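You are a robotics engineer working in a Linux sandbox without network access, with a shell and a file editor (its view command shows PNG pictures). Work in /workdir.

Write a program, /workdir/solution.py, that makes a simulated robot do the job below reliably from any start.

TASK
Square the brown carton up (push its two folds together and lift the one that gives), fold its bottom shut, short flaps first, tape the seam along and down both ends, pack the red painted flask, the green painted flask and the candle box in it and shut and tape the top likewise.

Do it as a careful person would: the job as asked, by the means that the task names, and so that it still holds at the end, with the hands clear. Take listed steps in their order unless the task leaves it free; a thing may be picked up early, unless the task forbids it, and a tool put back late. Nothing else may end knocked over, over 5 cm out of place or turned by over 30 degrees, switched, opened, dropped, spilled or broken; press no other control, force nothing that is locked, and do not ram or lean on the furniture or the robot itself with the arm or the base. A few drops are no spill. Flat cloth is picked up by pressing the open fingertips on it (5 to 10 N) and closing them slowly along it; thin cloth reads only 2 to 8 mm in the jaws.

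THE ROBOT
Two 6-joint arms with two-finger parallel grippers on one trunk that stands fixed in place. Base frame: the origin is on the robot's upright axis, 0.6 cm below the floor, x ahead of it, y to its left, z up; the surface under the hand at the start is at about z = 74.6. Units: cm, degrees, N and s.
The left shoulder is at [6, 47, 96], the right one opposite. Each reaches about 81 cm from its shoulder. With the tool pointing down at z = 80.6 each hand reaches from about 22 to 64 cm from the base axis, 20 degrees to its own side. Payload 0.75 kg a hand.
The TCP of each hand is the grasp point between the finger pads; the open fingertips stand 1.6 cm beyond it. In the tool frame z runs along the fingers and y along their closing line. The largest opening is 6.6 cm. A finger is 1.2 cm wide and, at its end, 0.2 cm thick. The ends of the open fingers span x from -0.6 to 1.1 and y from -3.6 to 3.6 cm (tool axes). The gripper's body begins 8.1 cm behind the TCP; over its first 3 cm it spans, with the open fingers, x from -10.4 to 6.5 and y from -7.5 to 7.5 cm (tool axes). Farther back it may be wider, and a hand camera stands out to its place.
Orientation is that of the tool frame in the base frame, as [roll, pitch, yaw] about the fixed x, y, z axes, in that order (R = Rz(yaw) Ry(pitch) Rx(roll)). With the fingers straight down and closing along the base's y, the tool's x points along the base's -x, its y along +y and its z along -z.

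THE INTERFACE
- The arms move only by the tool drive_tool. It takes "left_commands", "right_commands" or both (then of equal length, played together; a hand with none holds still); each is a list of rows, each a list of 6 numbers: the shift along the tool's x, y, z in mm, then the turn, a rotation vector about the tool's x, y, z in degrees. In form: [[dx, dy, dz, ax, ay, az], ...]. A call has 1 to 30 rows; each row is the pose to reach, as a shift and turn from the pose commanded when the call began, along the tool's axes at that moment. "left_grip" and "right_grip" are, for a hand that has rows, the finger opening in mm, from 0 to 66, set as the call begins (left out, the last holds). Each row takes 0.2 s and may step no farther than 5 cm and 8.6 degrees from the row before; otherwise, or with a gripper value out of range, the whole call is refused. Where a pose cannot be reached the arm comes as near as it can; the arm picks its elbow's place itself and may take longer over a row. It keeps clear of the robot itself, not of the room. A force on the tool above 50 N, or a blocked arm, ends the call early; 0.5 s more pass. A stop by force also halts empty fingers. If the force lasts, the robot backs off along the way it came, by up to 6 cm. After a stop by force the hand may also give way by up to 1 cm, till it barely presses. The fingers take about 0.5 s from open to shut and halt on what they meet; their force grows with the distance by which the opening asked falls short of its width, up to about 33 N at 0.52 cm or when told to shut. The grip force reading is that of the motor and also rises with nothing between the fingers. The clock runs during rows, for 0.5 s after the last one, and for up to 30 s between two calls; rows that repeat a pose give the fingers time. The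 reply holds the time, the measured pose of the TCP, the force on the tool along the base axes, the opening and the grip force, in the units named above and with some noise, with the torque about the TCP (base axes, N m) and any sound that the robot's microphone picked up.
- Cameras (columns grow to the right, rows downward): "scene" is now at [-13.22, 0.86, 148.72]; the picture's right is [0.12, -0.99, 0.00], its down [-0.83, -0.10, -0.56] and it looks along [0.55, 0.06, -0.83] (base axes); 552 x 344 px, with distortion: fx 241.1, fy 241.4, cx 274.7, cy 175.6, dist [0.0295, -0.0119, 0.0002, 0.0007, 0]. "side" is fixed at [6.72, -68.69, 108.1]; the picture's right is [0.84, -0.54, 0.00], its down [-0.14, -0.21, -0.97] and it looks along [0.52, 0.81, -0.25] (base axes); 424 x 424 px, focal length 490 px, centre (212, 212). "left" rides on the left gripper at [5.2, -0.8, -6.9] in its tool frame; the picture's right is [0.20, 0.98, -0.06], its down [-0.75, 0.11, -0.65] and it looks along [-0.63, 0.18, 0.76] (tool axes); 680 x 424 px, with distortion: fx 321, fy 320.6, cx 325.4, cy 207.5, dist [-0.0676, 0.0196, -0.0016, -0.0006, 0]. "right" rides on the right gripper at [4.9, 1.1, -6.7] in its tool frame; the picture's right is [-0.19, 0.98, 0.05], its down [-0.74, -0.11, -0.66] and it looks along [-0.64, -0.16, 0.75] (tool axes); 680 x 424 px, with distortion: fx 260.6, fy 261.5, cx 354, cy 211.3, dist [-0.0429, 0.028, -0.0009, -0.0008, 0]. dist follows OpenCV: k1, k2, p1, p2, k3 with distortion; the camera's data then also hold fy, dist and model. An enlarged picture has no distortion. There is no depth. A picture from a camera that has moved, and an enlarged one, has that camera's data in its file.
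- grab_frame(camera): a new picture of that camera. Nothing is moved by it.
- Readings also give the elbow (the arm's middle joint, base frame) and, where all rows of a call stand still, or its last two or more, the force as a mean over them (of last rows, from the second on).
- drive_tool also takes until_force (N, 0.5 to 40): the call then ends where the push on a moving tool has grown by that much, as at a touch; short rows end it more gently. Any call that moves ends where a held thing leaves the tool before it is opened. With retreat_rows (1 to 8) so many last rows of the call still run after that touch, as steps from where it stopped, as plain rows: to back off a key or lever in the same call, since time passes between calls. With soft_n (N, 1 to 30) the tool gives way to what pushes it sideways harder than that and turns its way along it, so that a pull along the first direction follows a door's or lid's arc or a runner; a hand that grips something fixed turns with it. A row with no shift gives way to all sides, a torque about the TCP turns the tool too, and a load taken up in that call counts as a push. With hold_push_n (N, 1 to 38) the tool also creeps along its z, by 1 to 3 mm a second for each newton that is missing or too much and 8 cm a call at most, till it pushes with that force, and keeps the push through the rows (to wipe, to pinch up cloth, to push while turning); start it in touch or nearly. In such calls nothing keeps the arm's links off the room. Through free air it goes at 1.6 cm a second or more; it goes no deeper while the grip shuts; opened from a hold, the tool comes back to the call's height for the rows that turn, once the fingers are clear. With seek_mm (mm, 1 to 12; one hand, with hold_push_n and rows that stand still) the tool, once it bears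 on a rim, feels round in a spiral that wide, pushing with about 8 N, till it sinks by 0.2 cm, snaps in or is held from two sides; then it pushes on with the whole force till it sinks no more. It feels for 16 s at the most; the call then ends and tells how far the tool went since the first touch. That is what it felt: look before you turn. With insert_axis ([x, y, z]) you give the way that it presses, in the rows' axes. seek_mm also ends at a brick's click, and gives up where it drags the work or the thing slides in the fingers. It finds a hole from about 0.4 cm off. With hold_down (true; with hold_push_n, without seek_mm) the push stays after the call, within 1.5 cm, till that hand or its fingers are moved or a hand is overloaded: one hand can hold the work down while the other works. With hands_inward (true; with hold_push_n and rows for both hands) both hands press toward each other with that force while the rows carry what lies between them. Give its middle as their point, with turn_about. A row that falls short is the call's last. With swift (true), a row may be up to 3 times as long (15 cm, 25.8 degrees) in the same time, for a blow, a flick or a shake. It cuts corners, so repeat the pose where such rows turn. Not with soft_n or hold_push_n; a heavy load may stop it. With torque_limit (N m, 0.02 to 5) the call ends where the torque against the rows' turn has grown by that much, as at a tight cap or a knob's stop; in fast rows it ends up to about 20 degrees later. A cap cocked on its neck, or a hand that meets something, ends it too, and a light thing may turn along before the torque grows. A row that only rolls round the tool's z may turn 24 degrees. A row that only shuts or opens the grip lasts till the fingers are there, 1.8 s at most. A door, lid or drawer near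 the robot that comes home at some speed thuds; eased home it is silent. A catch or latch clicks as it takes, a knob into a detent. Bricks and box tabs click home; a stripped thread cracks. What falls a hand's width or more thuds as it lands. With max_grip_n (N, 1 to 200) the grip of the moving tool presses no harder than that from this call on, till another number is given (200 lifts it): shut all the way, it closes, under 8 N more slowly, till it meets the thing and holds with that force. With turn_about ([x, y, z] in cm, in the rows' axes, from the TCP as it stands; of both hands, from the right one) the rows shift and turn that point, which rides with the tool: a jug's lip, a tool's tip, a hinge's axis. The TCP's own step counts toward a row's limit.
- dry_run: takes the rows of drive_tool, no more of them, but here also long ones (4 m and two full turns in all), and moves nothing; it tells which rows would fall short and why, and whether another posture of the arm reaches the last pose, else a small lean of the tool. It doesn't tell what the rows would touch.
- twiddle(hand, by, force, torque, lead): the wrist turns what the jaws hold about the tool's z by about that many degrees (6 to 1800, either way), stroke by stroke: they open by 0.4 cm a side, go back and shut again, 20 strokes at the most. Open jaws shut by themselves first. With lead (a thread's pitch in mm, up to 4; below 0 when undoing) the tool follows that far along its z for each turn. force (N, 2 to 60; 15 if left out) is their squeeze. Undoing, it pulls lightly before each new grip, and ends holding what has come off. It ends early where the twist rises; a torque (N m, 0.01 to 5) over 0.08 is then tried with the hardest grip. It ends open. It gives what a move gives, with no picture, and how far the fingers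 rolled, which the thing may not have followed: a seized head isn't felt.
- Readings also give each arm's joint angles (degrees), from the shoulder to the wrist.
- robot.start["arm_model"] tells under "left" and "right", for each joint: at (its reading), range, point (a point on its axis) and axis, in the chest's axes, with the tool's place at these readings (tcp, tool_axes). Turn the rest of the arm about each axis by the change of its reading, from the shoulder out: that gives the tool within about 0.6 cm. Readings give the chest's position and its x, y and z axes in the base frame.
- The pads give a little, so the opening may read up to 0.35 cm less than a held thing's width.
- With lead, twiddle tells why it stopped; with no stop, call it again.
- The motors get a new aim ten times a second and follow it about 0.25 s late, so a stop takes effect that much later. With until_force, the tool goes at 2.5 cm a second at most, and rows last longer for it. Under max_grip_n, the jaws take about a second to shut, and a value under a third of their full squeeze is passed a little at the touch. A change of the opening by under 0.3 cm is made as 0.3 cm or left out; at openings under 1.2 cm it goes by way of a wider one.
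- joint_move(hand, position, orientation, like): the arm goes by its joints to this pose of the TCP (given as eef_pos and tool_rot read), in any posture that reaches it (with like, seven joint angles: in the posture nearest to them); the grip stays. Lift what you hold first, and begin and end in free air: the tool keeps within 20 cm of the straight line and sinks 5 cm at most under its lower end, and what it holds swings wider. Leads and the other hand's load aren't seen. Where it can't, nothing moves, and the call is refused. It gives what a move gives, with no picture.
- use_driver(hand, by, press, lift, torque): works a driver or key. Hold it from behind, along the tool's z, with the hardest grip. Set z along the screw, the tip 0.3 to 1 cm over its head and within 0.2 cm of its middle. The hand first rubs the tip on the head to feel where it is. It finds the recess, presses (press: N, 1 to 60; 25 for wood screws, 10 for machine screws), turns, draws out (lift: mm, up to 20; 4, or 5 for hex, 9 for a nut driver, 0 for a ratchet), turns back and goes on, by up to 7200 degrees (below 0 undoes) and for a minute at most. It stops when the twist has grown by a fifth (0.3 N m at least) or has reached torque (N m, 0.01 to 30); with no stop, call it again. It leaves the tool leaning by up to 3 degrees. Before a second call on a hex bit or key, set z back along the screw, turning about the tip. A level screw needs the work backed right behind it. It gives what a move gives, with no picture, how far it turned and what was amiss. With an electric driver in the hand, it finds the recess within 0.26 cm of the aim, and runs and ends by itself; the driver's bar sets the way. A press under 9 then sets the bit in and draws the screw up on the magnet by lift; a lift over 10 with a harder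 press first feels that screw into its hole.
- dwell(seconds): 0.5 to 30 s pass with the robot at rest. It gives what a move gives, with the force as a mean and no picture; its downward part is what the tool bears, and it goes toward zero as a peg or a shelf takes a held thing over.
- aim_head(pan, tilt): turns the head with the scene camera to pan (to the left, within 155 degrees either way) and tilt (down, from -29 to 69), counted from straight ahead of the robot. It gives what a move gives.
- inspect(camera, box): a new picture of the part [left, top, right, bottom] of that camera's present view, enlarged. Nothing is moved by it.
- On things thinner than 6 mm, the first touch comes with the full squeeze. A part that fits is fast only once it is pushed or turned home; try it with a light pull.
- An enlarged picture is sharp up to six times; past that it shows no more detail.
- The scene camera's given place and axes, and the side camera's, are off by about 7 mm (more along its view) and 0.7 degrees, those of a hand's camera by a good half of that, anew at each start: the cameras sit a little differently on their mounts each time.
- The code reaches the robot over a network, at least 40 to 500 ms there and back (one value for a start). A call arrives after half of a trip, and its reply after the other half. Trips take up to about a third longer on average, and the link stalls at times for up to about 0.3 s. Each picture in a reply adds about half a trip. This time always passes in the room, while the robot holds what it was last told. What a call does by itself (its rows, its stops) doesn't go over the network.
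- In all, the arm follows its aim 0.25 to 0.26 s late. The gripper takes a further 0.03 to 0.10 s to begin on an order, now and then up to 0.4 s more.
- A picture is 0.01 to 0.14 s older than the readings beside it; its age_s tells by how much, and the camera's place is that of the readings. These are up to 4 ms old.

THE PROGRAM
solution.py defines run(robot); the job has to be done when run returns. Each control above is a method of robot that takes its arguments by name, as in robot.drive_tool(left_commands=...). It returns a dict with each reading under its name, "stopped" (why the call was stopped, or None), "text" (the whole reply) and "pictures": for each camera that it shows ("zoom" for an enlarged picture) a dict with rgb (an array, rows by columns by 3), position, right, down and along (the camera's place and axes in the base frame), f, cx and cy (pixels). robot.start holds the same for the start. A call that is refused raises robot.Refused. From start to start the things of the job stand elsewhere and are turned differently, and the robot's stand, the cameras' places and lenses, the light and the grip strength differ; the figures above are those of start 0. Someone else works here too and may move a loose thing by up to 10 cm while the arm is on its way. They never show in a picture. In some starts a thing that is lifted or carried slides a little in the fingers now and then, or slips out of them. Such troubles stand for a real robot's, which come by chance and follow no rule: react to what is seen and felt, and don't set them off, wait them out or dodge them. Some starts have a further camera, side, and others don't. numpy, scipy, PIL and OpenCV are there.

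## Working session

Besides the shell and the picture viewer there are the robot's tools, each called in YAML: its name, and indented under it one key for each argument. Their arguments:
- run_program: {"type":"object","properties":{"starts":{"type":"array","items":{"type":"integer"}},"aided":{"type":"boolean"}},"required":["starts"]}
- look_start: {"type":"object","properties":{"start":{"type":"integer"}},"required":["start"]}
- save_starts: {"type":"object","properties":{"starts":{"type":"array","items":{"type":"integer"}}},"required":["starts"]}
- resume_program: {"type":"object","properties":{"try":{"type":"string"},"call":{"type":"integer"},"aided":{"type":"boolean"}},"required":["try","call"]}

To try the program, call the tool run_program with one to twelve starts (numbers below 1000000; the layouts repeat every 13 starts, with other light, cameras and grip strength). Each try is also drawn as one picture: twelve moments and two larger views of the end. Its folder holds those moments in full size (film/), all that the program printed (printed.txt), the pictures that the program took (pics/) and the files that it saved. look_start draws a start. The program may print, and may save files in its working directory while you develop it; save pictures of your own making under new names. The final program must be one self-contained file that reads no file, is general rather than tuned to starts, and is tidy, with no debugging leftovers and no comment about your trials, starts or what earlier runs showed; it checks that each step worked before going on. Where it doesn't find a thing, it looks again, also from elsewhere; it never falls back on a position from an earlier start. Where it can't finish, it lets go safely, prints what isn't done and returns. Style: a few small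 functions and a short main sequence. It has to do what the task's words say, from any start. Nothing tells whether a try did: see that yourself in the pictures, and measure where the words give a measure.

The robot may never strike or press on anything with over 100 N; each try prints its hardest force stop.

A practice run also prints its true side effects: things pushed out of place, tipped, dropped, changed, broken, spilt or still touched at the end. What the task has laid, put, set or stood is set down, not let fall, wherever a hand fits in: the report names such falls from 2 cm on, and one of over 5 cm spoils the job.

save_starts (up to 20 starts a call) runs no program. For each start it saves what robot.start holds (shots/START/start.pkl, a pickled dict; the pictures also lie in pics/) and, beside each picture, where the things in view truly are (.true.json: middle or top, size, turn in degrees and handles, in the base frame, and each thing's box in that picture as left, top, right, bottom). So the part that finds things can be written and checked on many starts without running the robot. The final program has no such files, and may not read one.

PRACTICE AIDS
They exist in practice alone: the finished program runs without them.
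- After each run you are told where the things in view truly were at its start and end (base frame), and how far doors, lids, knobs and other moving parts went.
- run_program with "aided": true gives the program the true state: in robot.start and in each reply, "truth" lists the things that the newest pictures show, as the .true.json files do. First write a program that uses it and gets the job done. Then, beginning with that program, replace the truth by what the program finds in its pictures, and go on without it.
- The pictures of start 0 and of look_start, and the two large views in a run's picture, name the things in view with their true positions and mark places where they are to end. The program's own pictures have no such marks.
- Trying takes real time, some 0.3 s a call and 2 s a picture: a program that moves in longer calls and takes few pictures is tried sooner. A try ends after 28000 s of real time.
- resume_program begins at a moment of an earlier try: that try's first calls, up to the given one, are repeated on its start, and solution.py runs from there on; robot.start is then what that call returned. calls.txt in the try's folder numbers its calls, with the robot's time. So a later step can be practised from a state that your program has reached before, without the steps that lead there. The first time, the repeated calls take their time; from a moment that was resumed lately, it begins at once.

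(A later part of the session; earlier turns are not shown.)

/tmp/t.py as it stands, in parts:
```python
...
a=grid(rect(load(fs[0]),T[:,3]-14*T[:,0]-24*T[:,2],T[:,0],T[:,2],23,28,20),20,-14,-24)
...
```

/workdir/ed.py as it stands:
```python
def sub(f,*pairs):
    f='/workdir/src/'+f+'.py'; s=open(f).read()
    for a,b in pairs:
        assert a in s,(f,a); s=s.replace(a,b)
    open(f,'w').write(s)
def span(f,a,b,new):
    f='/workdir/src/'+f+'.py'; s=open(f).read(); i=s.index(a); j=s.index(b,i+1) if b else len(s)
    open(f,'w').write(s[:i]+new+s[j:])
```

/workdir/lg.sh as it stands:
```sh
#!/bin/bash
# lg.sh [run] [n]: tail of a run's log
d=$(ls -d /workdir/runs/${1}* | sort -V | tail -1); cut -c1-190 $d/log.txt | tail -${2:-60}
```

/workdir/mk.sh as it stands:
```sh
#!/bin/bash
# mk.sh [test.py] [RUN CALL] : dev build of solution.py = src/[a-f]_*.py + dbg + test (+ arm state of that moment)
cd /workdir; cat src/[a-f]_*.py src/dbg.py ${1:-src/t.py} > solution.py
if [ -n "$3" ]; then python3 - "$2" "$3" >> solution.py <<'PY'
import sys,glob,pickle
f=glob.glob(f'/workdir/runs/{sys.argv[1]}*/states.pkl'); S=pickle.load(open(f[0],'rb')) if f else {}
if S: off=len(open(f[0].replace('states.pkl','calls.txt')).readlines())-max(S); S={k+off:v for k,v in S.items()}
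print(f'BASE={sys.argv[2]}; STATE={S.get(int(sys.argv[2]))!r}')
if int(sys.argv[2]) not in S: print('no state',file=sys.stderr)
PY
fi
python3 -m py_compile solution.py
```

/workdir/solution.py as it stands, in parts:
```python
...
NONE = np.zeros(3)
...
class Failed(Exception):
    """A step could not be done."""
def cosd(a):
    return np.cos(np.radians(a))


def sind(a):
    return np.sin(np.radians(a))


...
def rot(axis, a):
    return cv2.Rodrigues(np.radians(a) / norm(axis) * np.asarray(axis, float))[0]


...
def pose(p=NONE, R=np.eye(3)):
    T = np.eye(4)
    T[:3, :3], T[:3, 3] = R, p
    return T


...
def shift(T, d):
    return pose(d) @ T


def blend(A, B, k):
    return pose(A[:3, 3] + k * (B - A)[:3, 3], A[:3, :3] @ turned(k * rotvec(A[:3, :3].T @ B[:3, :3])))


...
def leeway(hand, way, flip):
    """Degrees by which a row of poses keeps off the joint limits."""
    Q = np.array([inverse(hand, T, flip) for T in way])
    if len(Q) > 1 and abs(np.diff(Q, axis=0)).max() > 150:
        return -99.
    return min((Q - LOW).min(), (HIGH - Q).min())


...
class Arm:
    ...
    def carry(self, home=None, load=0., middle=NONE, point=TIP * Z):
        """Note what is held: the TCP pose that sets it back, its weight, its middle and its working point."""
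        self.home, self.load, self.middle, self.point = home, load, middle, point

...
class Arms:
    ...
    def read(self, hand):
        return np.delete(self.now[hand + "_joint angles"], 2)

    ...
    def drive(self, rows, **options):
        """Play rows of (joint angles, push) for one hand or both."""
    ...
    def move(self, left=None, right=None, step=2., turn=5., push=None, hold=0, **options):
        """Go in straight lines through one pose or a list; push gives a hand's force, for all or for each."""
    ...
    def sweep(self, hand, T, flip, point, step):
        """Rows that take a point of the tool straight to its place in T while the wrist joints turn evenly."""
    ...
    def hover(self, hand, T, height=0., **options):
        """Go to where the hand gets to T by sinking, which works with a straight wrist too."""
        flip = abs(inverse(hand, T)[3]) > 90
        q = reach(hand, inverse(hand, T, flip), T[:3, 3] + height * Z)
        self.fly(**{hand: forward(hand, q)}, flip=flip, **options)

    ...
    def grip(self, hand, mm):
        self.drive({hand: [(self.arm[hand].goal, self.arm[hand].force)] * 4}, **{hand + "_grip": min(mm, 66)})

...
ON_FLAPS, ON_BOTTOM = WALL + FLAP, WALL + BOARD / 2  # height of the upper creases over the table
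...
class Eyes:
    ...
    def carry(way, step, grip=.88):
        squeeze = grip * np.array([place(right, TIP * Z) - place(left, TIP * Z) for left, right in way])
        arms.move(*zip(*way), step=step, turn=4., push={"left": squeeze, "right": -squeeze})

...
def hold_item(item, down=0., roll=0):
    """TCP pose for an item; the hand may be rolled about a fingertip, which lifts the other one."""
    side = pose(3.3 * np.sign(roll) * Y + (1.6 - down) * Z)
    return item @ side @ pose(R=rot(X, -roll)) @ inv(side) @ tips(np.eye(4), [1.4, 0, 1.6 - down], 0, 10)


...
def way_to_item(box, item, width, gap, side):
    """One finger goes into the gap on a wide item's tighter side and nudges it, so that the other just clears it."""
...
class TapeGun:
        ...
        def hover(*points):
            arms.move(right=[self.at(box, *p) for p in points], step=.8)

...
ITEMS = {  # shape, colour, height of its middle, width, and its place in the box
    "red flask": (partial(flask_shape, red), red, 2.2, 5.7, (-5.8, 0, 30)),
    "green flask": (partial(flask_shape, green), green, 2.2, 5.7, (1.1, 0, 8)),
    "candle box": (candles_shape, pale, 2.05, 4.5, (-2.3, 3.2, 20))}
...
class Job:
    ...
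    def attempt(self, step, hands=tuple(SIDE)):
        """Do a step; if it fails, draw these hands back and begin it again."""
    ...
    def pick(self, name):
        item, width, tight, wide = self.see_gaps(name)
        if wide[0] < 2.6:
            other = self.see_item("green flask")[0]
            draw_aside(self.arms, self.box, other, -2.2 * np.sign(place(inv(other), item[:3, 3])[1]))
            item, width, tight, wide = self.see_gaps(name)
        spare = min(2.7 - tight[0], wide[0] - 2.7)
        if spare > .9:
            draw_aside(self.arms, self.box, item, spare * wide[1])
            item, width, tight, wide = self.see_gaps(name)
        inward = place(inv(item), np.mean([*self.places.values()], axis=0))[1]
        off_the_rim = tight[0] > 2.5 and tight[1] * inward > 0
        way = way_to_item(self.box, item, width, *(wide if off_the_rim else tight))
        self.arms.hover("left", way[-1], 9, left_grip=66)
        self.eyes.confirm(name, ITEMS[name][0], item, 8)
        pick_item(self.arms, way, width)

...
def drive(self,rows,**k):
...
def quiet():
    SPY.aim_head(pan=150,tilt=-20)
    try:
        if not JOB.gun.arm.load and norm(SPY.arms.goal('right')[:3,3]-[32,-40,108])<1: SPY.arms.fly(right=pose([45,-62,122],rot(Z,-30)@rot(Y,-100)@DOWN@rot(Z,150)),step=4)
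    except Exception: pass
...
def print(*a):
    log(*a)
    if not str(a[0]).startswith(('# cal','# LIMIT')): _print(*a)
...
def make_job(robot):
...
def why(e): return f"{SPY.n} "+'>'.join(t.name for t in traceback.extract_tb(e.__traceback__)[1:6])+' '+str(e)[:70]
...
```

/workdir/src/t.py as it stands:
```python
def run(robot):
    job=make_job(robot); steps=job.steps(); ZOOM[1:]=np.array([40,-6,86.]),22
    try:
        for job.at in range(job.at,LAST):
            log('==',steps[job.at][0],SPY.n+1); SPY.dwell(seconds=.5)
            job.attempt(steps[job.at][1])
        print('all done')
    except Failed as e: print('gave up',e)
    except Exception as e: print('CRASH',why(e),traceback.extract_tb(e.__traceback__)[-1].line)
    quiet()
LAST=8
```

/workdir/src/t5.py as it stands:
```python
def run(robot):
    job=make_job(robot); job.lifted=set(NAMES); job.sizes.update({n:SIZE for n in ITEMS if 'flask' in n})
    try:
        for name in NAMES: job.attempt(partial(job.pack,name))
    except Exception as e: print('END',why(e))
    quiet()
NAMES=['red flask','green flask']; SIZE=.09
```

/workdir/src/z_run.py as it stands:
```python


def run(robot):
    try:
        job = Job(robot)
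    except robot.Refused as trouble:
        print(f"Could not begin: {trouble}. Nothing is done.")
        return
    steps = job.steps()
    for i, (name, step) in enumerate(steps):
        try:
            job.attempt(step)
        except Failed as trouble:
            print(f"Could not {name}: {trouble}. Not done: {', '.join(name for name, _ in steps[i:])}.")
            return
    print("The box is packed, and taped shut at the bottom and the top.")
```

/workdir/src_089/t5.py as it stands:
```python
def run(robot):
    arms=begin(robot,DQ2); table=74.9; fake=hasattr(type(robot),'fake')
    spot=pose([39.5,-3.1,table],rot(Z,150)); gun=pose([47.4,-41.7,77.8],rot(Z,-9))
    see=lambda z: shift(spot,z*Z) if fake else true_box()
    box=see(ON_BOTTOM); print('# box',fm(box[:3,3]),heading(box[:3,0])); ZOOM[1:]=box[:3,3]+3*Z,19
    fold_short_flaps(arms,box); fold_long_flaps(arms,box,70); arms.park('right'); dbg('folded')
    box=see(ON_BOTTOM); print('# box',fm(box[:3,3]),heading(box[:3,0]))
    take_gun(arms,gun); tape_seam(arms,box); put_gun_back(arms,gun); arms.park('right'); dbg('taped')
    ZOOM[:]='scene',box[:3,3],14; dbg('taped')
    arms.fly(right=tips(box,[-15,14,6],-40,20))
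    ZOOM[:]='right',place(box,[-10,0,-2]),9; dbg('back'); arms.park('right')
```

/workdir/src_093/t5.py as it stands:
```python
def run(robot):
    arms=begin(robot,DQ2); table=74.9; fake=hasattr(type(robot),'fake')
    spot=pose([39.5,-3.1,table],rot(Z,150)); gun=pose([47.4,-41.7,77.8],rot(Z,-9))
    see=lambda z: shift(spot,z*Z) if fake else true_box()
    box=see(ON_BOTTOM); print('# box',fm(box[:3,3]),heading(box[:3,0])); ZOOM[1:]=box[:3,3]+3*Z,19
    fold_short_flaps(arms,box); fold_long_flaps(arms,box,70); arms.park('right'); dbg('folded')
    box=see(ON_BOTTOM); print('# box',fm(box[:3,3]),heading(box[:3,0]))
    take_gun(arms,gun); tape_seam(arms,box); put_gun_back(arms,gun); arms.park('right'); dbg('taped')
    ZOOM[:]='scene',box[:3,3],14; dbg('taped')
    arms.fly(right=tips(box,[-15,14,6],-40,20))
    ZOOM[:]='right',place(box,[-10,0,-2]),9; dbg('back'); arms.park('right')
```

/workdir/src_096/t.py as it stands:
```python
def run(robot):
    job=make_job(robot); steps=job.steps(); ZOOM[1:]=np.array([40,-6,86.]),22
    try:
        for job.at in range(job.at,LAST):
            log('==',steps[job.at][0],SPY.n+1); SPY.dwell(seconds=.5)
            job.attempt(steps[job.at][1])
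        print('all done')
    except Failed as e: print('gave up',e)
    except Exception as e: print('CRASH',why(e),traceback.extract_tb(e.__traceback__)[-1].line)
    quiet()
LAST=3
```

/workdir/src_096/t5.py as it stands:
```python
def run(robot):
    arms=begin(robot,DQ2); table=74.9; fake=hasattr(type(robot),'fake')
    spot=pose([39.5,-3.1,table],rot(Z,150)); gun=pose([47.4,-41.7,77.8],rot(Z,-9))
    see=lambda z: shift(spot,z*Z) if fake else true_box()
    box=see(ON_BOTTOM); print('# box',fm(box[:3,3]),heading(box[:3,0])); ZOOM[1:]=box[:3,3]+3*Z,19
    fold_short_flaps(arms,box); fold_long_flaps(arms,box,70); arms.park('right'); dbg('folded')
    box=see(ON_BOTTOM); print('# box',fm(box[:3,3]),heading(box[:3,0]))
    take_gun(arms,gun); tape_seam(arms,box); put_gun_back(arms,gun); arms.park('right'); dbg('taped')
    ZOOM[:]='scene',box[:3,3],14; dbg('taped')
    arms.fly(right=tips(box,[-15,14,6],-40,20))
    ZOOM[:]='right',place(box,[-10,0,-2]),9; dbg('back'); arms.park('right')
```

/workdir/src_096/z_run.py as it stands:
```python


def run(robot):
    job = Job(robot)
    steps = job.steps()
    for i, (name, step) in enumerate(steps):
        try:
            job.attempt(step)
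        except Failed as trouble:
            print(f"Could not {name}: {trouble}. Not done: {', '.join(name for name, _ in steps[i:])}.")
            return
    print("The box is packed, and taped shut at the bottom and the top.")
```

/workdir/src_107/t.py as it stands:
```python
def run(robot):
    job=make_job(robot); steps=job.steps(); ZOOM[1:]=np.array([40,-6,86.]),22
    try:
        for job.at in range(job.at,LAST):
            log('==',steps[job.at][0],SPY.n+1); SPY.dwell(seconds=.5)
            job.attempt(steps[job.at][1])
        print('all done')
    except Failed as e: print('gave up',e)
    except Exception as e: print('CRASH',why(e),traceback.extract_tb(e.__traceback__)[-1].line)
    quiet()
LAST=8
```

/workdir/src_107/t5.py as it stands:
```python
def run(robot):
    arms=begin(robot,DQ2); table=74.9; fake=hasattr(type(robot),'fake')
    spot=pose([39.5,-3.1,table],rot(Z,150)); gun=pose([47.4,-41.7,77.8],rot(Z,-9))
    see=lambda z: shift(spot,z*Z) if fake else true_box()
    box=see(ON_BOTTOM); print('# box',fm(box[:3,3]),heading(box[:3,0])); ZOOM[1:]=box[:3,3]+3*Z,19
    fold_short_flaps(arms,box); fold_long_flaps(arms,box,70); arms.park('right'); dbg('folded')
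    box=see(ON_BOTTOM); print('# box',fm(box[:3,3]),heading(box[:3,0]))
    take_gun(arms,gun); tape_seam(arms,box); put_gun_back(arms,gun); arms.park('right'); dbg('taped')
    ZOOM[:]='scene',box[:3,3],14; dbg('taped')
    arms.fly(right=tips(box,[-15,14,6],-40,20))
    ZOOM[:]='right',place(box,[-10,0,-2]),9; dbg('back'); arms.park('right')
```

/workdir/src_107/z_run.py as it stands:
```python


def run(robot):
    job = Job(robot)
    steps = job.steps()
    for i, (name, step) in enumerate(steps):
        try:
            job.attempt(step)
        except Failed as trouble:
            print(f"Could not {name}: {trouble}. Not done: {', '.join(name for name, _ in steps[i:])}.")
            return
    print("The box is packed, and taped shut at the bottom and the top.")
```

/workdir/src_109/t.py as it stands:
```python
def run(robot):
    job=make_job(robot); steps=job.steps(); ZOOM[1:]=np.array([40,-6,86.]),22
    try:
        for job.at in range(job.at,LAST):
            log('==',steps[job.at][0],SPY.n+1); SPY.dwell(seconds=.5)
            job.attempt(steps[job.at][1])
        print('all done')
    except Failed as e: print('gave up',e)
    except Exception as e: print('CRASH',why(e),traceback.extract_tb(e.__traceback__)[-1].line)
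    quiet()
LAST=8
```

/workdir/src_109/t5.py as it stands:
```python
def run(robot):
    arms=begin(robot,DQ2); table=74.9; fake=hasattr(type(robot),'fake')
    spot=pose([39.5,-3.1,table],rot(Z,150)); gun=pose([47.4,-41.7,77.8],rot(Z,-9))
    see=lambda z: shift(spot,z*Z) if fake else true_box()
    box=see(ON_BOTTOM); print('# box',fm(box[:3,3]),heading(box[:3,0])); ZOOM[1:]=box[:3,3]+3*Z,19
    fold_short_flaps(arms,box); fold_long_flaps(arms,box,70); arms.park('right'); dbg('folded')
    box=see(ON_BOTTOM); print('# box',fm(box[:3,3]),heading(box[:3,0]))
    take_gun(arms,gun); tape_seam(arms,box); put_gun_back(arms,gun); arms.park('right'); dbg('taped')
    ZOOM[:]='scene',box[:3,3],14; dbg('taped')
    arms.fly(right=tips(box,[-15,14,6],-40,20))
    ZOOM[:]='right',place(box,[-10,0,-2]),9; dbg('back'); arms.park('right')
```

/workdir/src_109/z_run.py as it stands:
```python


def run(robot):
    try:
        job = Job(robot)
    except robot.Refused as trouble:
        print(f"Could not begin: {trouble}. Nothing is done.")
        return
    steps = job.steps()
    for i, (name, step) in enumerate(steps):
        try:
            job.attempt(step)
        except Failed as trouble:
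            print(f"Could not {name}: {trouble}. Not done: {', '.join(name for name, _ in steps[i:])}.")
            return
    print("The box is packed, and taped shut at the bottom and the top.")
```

```bash
cd /workdir && ./lg.sh 122 200 | grep -v -E "^(half in|down|out|# inside|# area|== pick)" | cut -c1-150
```

```text
# box [349] 41.7,-3.3,83.9 146 (90,-52,1,1) s0.90
  items red 15.4,-18.2,-6.5 9 11; gre 0.6,-20.0,-6.6 -18 10; can 5.1,-31.1,-7.4 21 0;
# askew red flask [362] flat -0.3,0.2,-0.6 3d -0.9,0.4,0.0 -0 rot -2,-11 true 11 0.8,0.8,0.6,0.8,0.8,0.8,0.8,0.6
# askew green flask [373] flat 1.3,1.4,-0.5 3d -0.7,0.5,-0.1 -1 rot 2,-10 true 10 0.9,0.9,0.9,0.9,0.8,1.2,0.8,0.9
# candle box [375] 53.8,25.8,76.7 77 (0.01) s0.99
# gaps 6.5,9.0
# confirm 0.1,0.1 0.34
  tray 381 c 54.6,25.5,76.5 77 t0; g 52.2,13.7,77.3 38 t10; o 47.8,27.5,75.4 -113 t0; r 39.2,20.1,77.4 64 t10; miss -0.0,0.0,-0.1
# first grip 5.74
# grip 5.74
lifted 5.71 in 1.6,-0.8,0.6 tilt 12 low 5.0 [389] C 46.4,2.8,79.3 -34.0 90 W89 b90,90,90,90 t0,0,-1,-52 l0.2,-0.0,-0.0 r-0.1,0.1,-0.0  
  tray 390 r 39.6,19.6,82.7 64 t12; miss 0.2,-0.0,-0.0
above in 1.8,0.4,1.2 tilt 47 low 20.8 [395] l-0.1,-0.1,0.6 
  items red -7.1,-0.4,-7.0 1 0; gre 0.6,-20.0,-6.6 -18 10; can 5.1,-31.1,-7.4 21 0;
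# box [409] 41.7,-3.1,83.9 145 (90,-52,0,1) s0.89
  items red -7.2,-0.4,-7.0 2 0; gre 1.0,-19.8,-6.6 -17 10; can 5.7,-30.9,-7.4 22 0;
# askew green flask [423] flat 1.2,1.4,-0.5 3d -0.7,0.5,-0.1 -1 rot 2,-9 true 10 0.9,0.8,0.9,1.1,0.8,0.9,0.7,0.8
# candle box [425] 53.8,25.8,76.7 77 (0.01) s1.00
# gaps 3.4,7.7
# confirm 2.9,2.3 0.24
# LIMIT left 44,72,22,-22,110,75 jump 8 attempt return step()
  jm left 429 -0.2,-4.1,0.9,0.0,0.2,-0.4
FAILED 429 pack>pick>pick_item>move>drive the place is out of reach
failed [430] l0.4,-0.3,3.2 r-0.2,-0.0,0.0 
# box [440] 41.7,-3.1,83.9 145 (90,-52,0,1) s0.89
  items red -7.2,-0.4,-7.0 2 0; gre 1.0,-19.8,-6.6 -17 10; can 5.7,-30.9,-7.4 22 0;
# askew green flask [454] flat 1.2,1.4,-0.5 3d -0.7,0.5,-0.0 -0 rot 2,-11 true 10 0.8,1.0,0.9,0.9,0.9,1.1,0.8,0.9
# candle box [456] 53.8,25.8,76.7 77 (0.01) s1.00
# gaps 3.5,7.6
# confirm 2.9,2.1 0.26
  jm left 460 -0.1,-4.0,1.2,-0.1,0.1,-0.3
FAILED 460 pack>pick>pick_item>move>drive the place is out of reach
failed [461] r-0.3,-0.2,0.1 
# box [471] 41.7,-3.1,83.9 145 (90,-52,0,1) s0.89
  items red -7.2,-0.4,-7.0 2 0; gre 1.0,-19.8,-6.6 -17 10; can 5.7,-30.9,-7.4 22 0;
# askew green flask [485] flat 1.2,1.4,-0.5 3d -0.8,0.5,-0.0 -0 rot 2,-11 true 10 0.9,1.0,0.9,0.9,0.8,1.1,0.7,0.9
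# candle box [487] 53.8,25.8,76.7 77 (0.01) s1.00
# gaps 3.5,7.6
# confirm 0.6,0.3 0.36
  jm left 491 -0.1,-4.0,1.9,-0.1,-0.1,-0.2
FAILED 491 pack>pick>pick_item>move>drive the place is out of reach
failed [492] l0.4,-0.2,3.0 r-0.2,-0.1,0.2 
# box [502] 41.7,-3.1,83.9 145 (90,-52,0,1) s0.89
  items red -7.2,-0.4,-7.0 2 0; gre 1.0,-19.7,-6.6 -17 10; can 5.7,-30.9,-7.4 22 0;
# askew green flask [516] flat 1.3,1.4,-0.5 3d -0.7,0.5,0.0 -1 rot 2,-10 true 10 0.9,0.8,0.9,1.1,0.8,0.9,0.7,0.7
# candle box [518] 53.8,25.8,76.7 77 (0.01) s1.00
# gaps 3.5,7.6
# confirm 2.8,2.0 0.26
FAILED 521 pack>pick>pick_item>move>drive the place is out of reach
failed [522] l0.2,0.1,2.1 r0.1,-0.1,0.2 
END 530 attempt the place is out of reach
```

```bash
cd /workdir && python3 - <<'EOF'
exec(open('/workdir/ed.py').read())
span('d_job','        off_the_rim =','        self.arms.hover("left", way[-1]','''        sides = sorted([tight, wide], key=lambda side: side[1] * inward) if tight[0] > 2.5 else [tight]
        way = max((way_to_item(self.box, item, width, *side) for side in sides),
                  key=lambda way: min(15, leeway("left", way, False)))
''')
sub('d_job',('axis=0))[1]\n','axis=0))[1]  # away from the tray\'s rim\n'))
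EOF
./mk.sh src/t5.py 122_start117 407; sed -i "s/^NAMES=.*/NAMES=['green flask']; SIZE=.09/" solution.py
cat > src/t4.py <<'EOF'
_put=put_item
def put_item(a,box,*slot):
    k=KS.pop(0) if KS else 0
    if not k: return _put(a,box,*slot)
    def at(roll,d): return shift(hold_item(box@pose([-3.5,0,20.5+1.6*cosd(roll)+2.3*sind(roll)-ON_BOTTOM+.72],rot(Y,roll)@rot(Z,90)),2.2),d)
    T=at(0,[-2,28,0])
    rows=a.sweep('left',T,False,NONE,2.); a.drive({'left':rows[:max(1,int(min(k,1)*len(rows)))]})
    if k>1: a.move(left=blend(T,at(22,[0,14,0]),k-1))
    a.arm['left'].carry(); a.grip('left',66); raise Failed('dropped')
def run(robot):
    job=make_job(robot)
    try:
        for name in ITEMS: job.attempt(partial(job.pack,name))
    except Exception as e: print('END',why(e))
    quiet()
MAXFAIL=10
KS=[.9,0,1.4,0,.8,0]
EOF
```

```text
(no output)
```

resume_program:
  try: "122_start117"
  call: 407
  aided: true

```text
start 117: the program ran to its end; ended at 1087 s after 55 calls; force stops 0; side effects: none; picture: runs/123_start117/film.png
truly, at the start (base frame, cm): brown carton middle [48.3, -3.1, 74.8], turned -82.0 degrees; red painted flask middle [40.6, 32.4, 76.7], turned 63.0 degrees; brown carton inside top [44.4, -3.6, 82.4], turned -82.0 degrees; green painted flask middle [48.3, 29.0, 76.7], turned 78.0 degrees; candle box middle [54.5, 25.6, 76.5], turned 77.0 degrees; order tray middle [47.8, 27.6, 75.4], turned -113.0 degrees; brown carton left bottom flap middle [40.1, -1.6, 75.4], turned to 0.0 degrees (shut 90.0, open 0.0); brown carton front bottom flap middle [40.0, -4.2, 74.8], turned to 0.0 degrees (shut 90.0, open 0.0); brown carton back bottom flap middle [42.0, -19.0, 75.7], turned to 0.0 degrees (shut 90.0, open 0.0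); brown carton left wall middle [48.0, -0.6, 75.4], turned to 2.0 degrees (shut 90.0, open 0.0); brown carton right bottom flap middle [42.8, -21.5, 75.0], turned to -0.0 degrees (shut 90.0, open 0.0); brown carton back wall middle [50.3, -17.9, 75.7], turned to 178.0 degrees (shut 90.0, open 0.0); brown carton right wall middle [50.7, -20.4, 75.0], turned to 2.0 degrees (shut 90.0, open 0.0); brown carton left top flap middle [55.9, 0.5, 75.4], turned to 0.0 degrees (shut 90.0, open 0.0); brown carton front top flap middle [56.6, -1.9, 74.8], turned to 0.0 degrees (shut 90.0, open 0.0)
truly, at the end (base frame, cm): brown carton middle [46.2, 3.6, 79.3], turned -37.0 degrees; red painted flask middle [47.0, -6.1, 76.9], turned -128.0 degrees; green painted flask middle [41.2, -2.0, 76.8], turned -129.0 degrees; order tray middle [47.8, 27.6, 75.4], turned -113.0 degrees; brown carton left top flap middle [33.5, 3.5, 87.3], turned to -0.9 degrees (shut 90.0, open 0.0); brown carton front top flap middle [46.3, 3.6, 87.7], turned to -0.8 degrees (shut 90.0, open 0.0)
truly, parts that move: brown carton left bottom flap turns from 90 (shut) to 0 (open) degrees: 0 at the start, 0 to 89.8 on the way, 89.8 at the end; brown carton front bottom flap turns from 90 (shut) to 0 (open) degrees: 0 at the start, 0 to 90.2 on the way, 90.1 at the end; brown carton back bottom flap turns from 90 (shut) to 0 (open) degrees: 0 at the start, 0 to 90.2 on the way, 90.1 at the end; brown carton left wall turns from 90 (shut) to 0 (open) degrees: 2 at the start, 2 to 89.3 on the way, 89.3 at the end; brown carton right bottom flap turns from 90 (shut) to 0 (open) degrees: -0 at the start, -0 to 89.8 on the way, 89.8 at the end; brown carton back wall turns from 90 (shut) to 0 (open)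 degrees: 178 at the start, 90.7 to 178 on the way, 90.7 at the end; brown carton right wall turns from 90 (shut) to 0 (open) degrees: 2 at the start, 2 to 89.3 on the way, 89.3 at the end; brown carton left top flap turns from 90 (shut) to 0 (open) degrees: 0 at the start, -0.9 to 0 on the way, -0.9 at the end
```

```bash
cd /workdir && ./lg.sh 123 200 | grep -v -E "^(half in|down|out|# inside|# area|== pick|  items|# box)" | cut -c1-150; ./mk.sh src/t4.py 113_start115 280
```

```text
# askew green flask [425] flat 0.4,0.9,-0.5 3d -0.8,0.5,-0.0 -1 rot 2,-10 true 10 0.9,0.8,0.9,1.1,0.8,0.9,0.8,0.9
# candle box [427] 53.8,25.8,76.7 77 (0.01) s1.00
# gaps 3.5,7.7
# confirm 3.0,2.1 0.22
  tray 433 c 54.7,25.5,76.5 77 t0; g 52.4,13.4,77.3 36 t10; o 47.8,27.5,75.4 -113 t0; r 47.4,-6.4,76.9 -127 t0; miss -0.0,0.0,-0.1
# first grip 5.76
# grip 5.8
lifted 5.8 in 1.3,-0.7,1.0 tilt 9 low 4.6 [441] C 46.4,3.2,79.3 -35.0 90 W89 b90,90,90,90 t0,0,-1,-52 l-0.1,0.1,-0.5 r-0.1,-0.0,0.0  
  tray 442 c 54.6,25.6,76.5 77 t0; g 52.3,13.0,81.8 33 t9; o 47.8,27.6,75.4 -113 t0; miss -0.1,0.1,-0.5
above in 1.6,0.6,1.5 tilt 46 low 20.7 [447] l0.1,-0.0,0.4 
```

resume_program:
  try: "113_start115"
  call: 280
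  aided: true

```text
start 115: the program ran to its end; ended at 1232 s after 272 calls; force stops 0; side effects: none; picture: runs/124_start115/film.png
truly, at the start (base frame, cm): brown carton middle [39.8, -2.1, 74.1], turned -57.0 degrees; red painted flask middle [42.8, 31.7, 76.0], turned 88.0 degrees; brown carton inside top [36.4, -4.2, 81.7], turned -57.0 degrees; green painted flask middle [34.8, 27.8, 76.0], turned 94.0 degrees; candle box middle [49.9, 33.0, 76.0], turned 89.0 degrees; order tray middle [42.7, 29.9, 74.7], turned -87.0 degrees; brown carton left bottom flap middle [31.7, -4.3, 74.7], turned to 0.0 degrees (shut 90.0, open 0.0); checked cloth middle [56.2, 57.1, 75.9], its own corners [[63.0, 57.8, 77.0], [62.9, 50.2, 74.0], [63.2, 52.2, 76.8], [50.5, 67.2, 74.0]], 22% lying open; brown carton front bottom flap middle [32.7, -6.6, 74.1], turned to 0.0 degrees (shut 90.0, open 0.0); brown carton left wall middle [38.4, 0.0, 74.7], turned to 2.0 degrees (shut 90.0, open 0.0); brown carton left top flap middle [45.1, 4.3, 74.7], turned to 0.0 degrees (shut 90.0, open 0.0); brown carton back bottom flap middle [40.7, -19.3, 75.0], turned to 0.0 degrees (shut 90.0, open 0.0); brown carton front top flap middle [46.8, 2.4, 74.1], turned to 0.0 degrees (shut 90.0, open 0.0); brown carton back wall middle [47.8, -14.8, 75.0], turned to 178.0 degrees (shut 90.0, open 0.0); brown carton right bottom flap middle [42.4, -21.2, 74.3], turned to -0.0 degrees (shut 90.0, open 0.0); brown carton back top flap middle [54.9, -10.2, 75.0], turned to 0.0 degrees (shut 90.0, open 0.0)
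truly, at the end (base frame, cm): brown carton middle [44.9, 3.4, 78.6], turned -34.0 degrees; red painted flask middle [46.1, -6.6, 76.2], turned 56.0 degrees; green painted flask middle [40.0, -2.3, 76.1], turned -119.0 degrees; candle box middle [42.7, -4.1, 79.3], turned -128.0 degrees; order tray middle [42.8, 31.1, 74.7], turned -89.0 degrees; brown carton left top flap middle [32.3, 2.7, 86.6], turned to -1.4 degrees (shut 90.0, open 0.0); brown carton front top flap middle [44.9, 3.4, 87.0], turned to -0.1 degrees (shut 90.0, open 0.0); checked cloth middle [56.2, 57.1, 75.9], its own corners [[63.0, 57.8, 77.0], [62.9, 50.2, 74.0], [63.2, 52.2, 76.8], [50.5, 67.2, 74.0]], 22% lying open
truly, parts that move: brown carton left bottom flap turns from 90 (shut) to 0 (open) degrees: 0 at the start, 0 to 89.9 on the way, 89.8 at the end; brown carton front bottom flap turns from 90 (shut) to 0 (open) degrees: 0 at the start, 0 to 90.2 on the way, 90.1 at the end; brown carton left wall turns from 90 (shut) to 0 (open) degrees: 2 at the start, 2 to 87.8 on the way, 87.8 at the end; brown carton left top flap turns from 90 (shut) to 0 (open) degrees: 0 at the start, -3.5 to 0 on the way, -1.4 at the end; brown carton back bottom flap turns from 90 (shut) to 0 (open) degrees: 0 at the start, 0 to 90.2 on the way, 90.1 at the end; brown carton front top flap turns from 90 (shut) to 0 (open) degrees: 0 at the start, -0.1 to 0 on the way, -0.1 at the end; brown carton back wall turns from 90 (shut) to 0 (open) degrees: 178 at the start, 92.2 to 178 on the way, 92.2 at the end; brown carton right bottom flap turns from 90 (shut) to 0 (open) degrees: -0 at the start, -0 to 89.9 on the way, 89.8 at the end
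FAILED 328 pack>put_item dropped
FAILED 413 pack>put_item dropped
FAILED 494 pack>put_item dropped
```

```bash
cd /workdir && ./lg.sh 124 200 | grep -v -E "^(half in|down|out|# inside|# area|== pick|  tray|# box|# grip|# first|failed)" | cut -c1-130
```

```text
  items red 18.2,-29.4,-7.3 32 0; gre 22.7,-21.7,-7.3 38 0; can 13.0,-34.5,-7.3 33 0;
# red flask [290] 43.1,32.0,76.2 88 (-0.00) s0.47
# green flask [292] 35.1,28.1,76.2 93 (-0.00) s0.57
# candle box [294] 50.3,33.3,76.1 89 (0.09) s0.96
# gaps 1.8,2.6
# green flask [296] 35.1,28.1,76.2 93 (-0.01) s0.57
# neck 1.98 2.2
# red flask [306] 42.4,31.9,76.2 88 (-0.00) s0.55
# green flask [308] 33.1,27.9,76.2 94 (-0.00) s0.61
# candle box [310] 49.6,33.3,76.1 89 (0.09) s0.99
# gaps 1.8,3.9
# confirm 0.0,0.0 0.57
lifted 5.4 in 1.8,0.1,0.6 tilt 0 low 5.7 [324] C 45.1,3.2,78.6 -34.0 90 W88 b90,90,90,90 t0,0,0,-52 l-0.1,-0.1,-0.2 r-0.2,0.1,-0.0
FAILED 328 pack>put_item dropped
  items red 15.9,-23.1,-7.1 30 3; gre 24.3,-20.5,-7.3 39 0; can 13.6,-34.0,-7.3 33 0;
# askew red flask [352] flat 0.5,0.4,0.0 3d 0.2,0.4,0.2 -0 rot -3,-3 true 3 0.4,0.9,0.6,1.1,0.8,1.0,0.7,1.0
# green flask [354] 33.1,27.9,76.2 94 (-0.00) s0.61
# candle box [356] 49.6,33.3,76.1 89 (0.09) s0.98
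# gaps 2.2,2.7
# confirm 0.2,0.0 0.74
lifted 5.61 in 1.6,0.3,0.7 tilt 2 low 5.5 [369] l0.0,0.1,-0.2 r-0.1,-0.1,0.0 
above in 0.7,-0.2,1.2 tilt 45 low 20.4 [375] l-0.2,-0.2,-0.1 
  items red -6.0,0.5,-7.1 -0 0; gre 24.3,-20.5,-7.3 39 0; can 13.5,-34.0,-7.3 33 0;
  items red -6.2,0.5,-7.1 -0 0; gre 24.0,-20.5,-7.3 39 0; can 13.2,-34.0,-7.3 33 0;
# green flask [394] 33.1,27.9,76.2 94 (-0.00) s0.61
# candle box [396] 49.6,33.3,76.1 89 (0.09) s0.84
# gaps 9.0,9.0
# confirm -0.0,-0.0 0.64
lifted 5.61 in 1.3,-0.3,1.0 tilt 0 low 5.6 [409] l0.0,-0.0,0.0 r-0.1,-0.1,0.1 
FAILED 413 pack>put_item dropped
  items red -6.2,0.5,-7.1 -0 0; gre 9.2,-17.4,-7.3 2 5; can 12.9,-34.9,-7.3 32 0;
# askew green flask [438] flat 0.3,0.3,0.2 3d 0.3,0.4,0.1 -1 rot -9,-6 true 5 0.6,0.7,0.9,0.8,1.0,0.8,1.0,0.9
# candle box [440] 50.4,33.7,76.1 88 (0.09) s0.85
# gaps 9.0,9.0
# confirm 0.0,-0.1 0.55
lifted 5.43 in 1.8,-0.1,0.3 tilt 6 low 4.8 [453] l-0.1,0.1,-0.4 r-0.1,0.0,0.0 
above in 0.8,-0.3,0.6 tilt 55 low 20.1 [459] l-0.1,-0.2,0.1 
  items red -6.1,0.5,-7.1 -0 0; gre 1.5,0.4,-7.2 5 5; can 13.1,-34.9,-7.3 31 0;
  items red -6.2,0.5,-7.1 0 0; gre 1.3,0.5,-7.2 5 5; can 13.2,-34.8,-7.3 31 0;
# candle box [478] 50.2,33.9,76.1 87 (0.09) s0.96
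# gaps 9.0,9.0
# confirm 0.0,-0.4 0.41
lifted 4.68 in 1.1,-0.3,0.6 tilt 0 low 6.0 [491] l0.1,-0.0,0.1 r-0.2,0.1,0.1 
FAILED 494 pack>put_item dropped
  items red -6.2,0.5,-7.1 0 0; gre 1.3,0.5,-7.2 5 5; can 13.9,-25.8,-6.7 6 7;
# askew candle box [518] flat 1.1,1.0,-0.5 3d 0.3,0.4,0.1 0 rot -3,7 true 7 0.9,1.0,0.6,1.0,0.8,1.0,1.0,1.0
# gaps 9.0,9.0
# confirm 0.2,-0.5 0.51
lifted 4.68 in 1.9,0.2,0.5 tilt 8 low 5.9 [531] l0.0,-0.2,0.1 r-0.2,-0.2,0.1 
above in 0.8,-0.1,0.6 tilt 47 low 21.6 [537] l-0.1,-0.3,0.4 
  items red -6.2,0.5,-7.1 0 0; gre 1.2,0.4,-7.2 5 5; can -2.0,0.4,-4.0 -4 3;
```

```bash
cd /workdir && cat tidy.py && wc -l src/*.py && grep -n "view_poses" src/*.py
```

```text
# tidy build of solution.py: src/[a-f]_*.py + z_run.py without the debugging lines
import glob,re,ast,builtins,sys
s=''.join(open(f).read() for f in sorted(glob.glob('/workdir/src/[a-f]_*.py'))+['/workdir/src/z_run.py'])
s=re.sub(r"(?m)^ +(dbg|seen|log|mark|items_in|failed)\(.*\n",'',s)
s=re.sub(r"(?m)^ +print\('# .*\n",'',s)
s=re.sub(r"steps\(arms, (.*)\)\n",r"arms.move(left=\1, step=.5, turn=3.)\n",s)
t=ast.parse(s); used=[n.id for n in ast.walk(t) if isinstance(n,ast.Name) and isinstance(n.ctx,ast.Load)]
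made={n.id for n in ast.walk(t) if isinstance(n,ast.Name) and isinstance(n.ctx,ast.Store)}|{n.name for n in ast.walk(t) if isinstance(n,(ast.FunctionDef,ast.ClassDef,ast.ExceptHandler))}|{n.arg for n in ast.walk(t) if isinstance(n,ast.arg)}|{n.asname or n.name for n in ast.walk(t) if isinstance(n,ast.alias)}
attrs={n.attr for n in ast.walk(t) if isinstance(n,ast.Attribute)}
print('undefined',set(used)-made-set(dir(builtins)),'unused',made-set(used)-attrs,'lines',s.count('\n'),'long',[i+1 for i,l in enumerate(s.split('\n')) if len(l)>120])
open(sys.argv[1] if sys.argv[1:] else '/workdir/solution.py','w').write(s)
  341 src/a_base.py
  337 src/b_vision.py
  115 src/c_square.py
  337 src/c_steps.py
  153 src/c_tape.py
  208 src/d_job.py
  167 src/dbg.py
   11 src/t.py
   11 src/t2.py
    5 src/t3.py
   17 src/t4.py
    7 src/t5.py
   11 src/t6.py
   12 src/t7.py
   16 src/t8.py
   11 src/t9.py
   15 src/t_all.py
   12 src/t_reach.py
   12 src/t_scan.py
   16 src/z_run.py
 1814 total
src/b_vision.py:235:                self.arms.fly(**{hand: view_poses(hand, guess[:3, 3] + 4 * Z, 1, 14)})
src/b_vision.py:253:        for where in view_poses("left", T[:3, 3], 4, ON_FLAPS + 1):
src/b_vision.py:293:            for T in view_poses(hand, flat[:3, 3], 10):
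src/b_vision.py:324:def view_poses(hand, centre, count, height=0.):
src/dbg.py:162:    job.arms.fly(left=view_poses('left',c+0*Z,1)); V['hand']=job.eyes.hand('left'); job.arms.park('left')
src/t7.py:7:        for T in view_poses(h,c,10):
```

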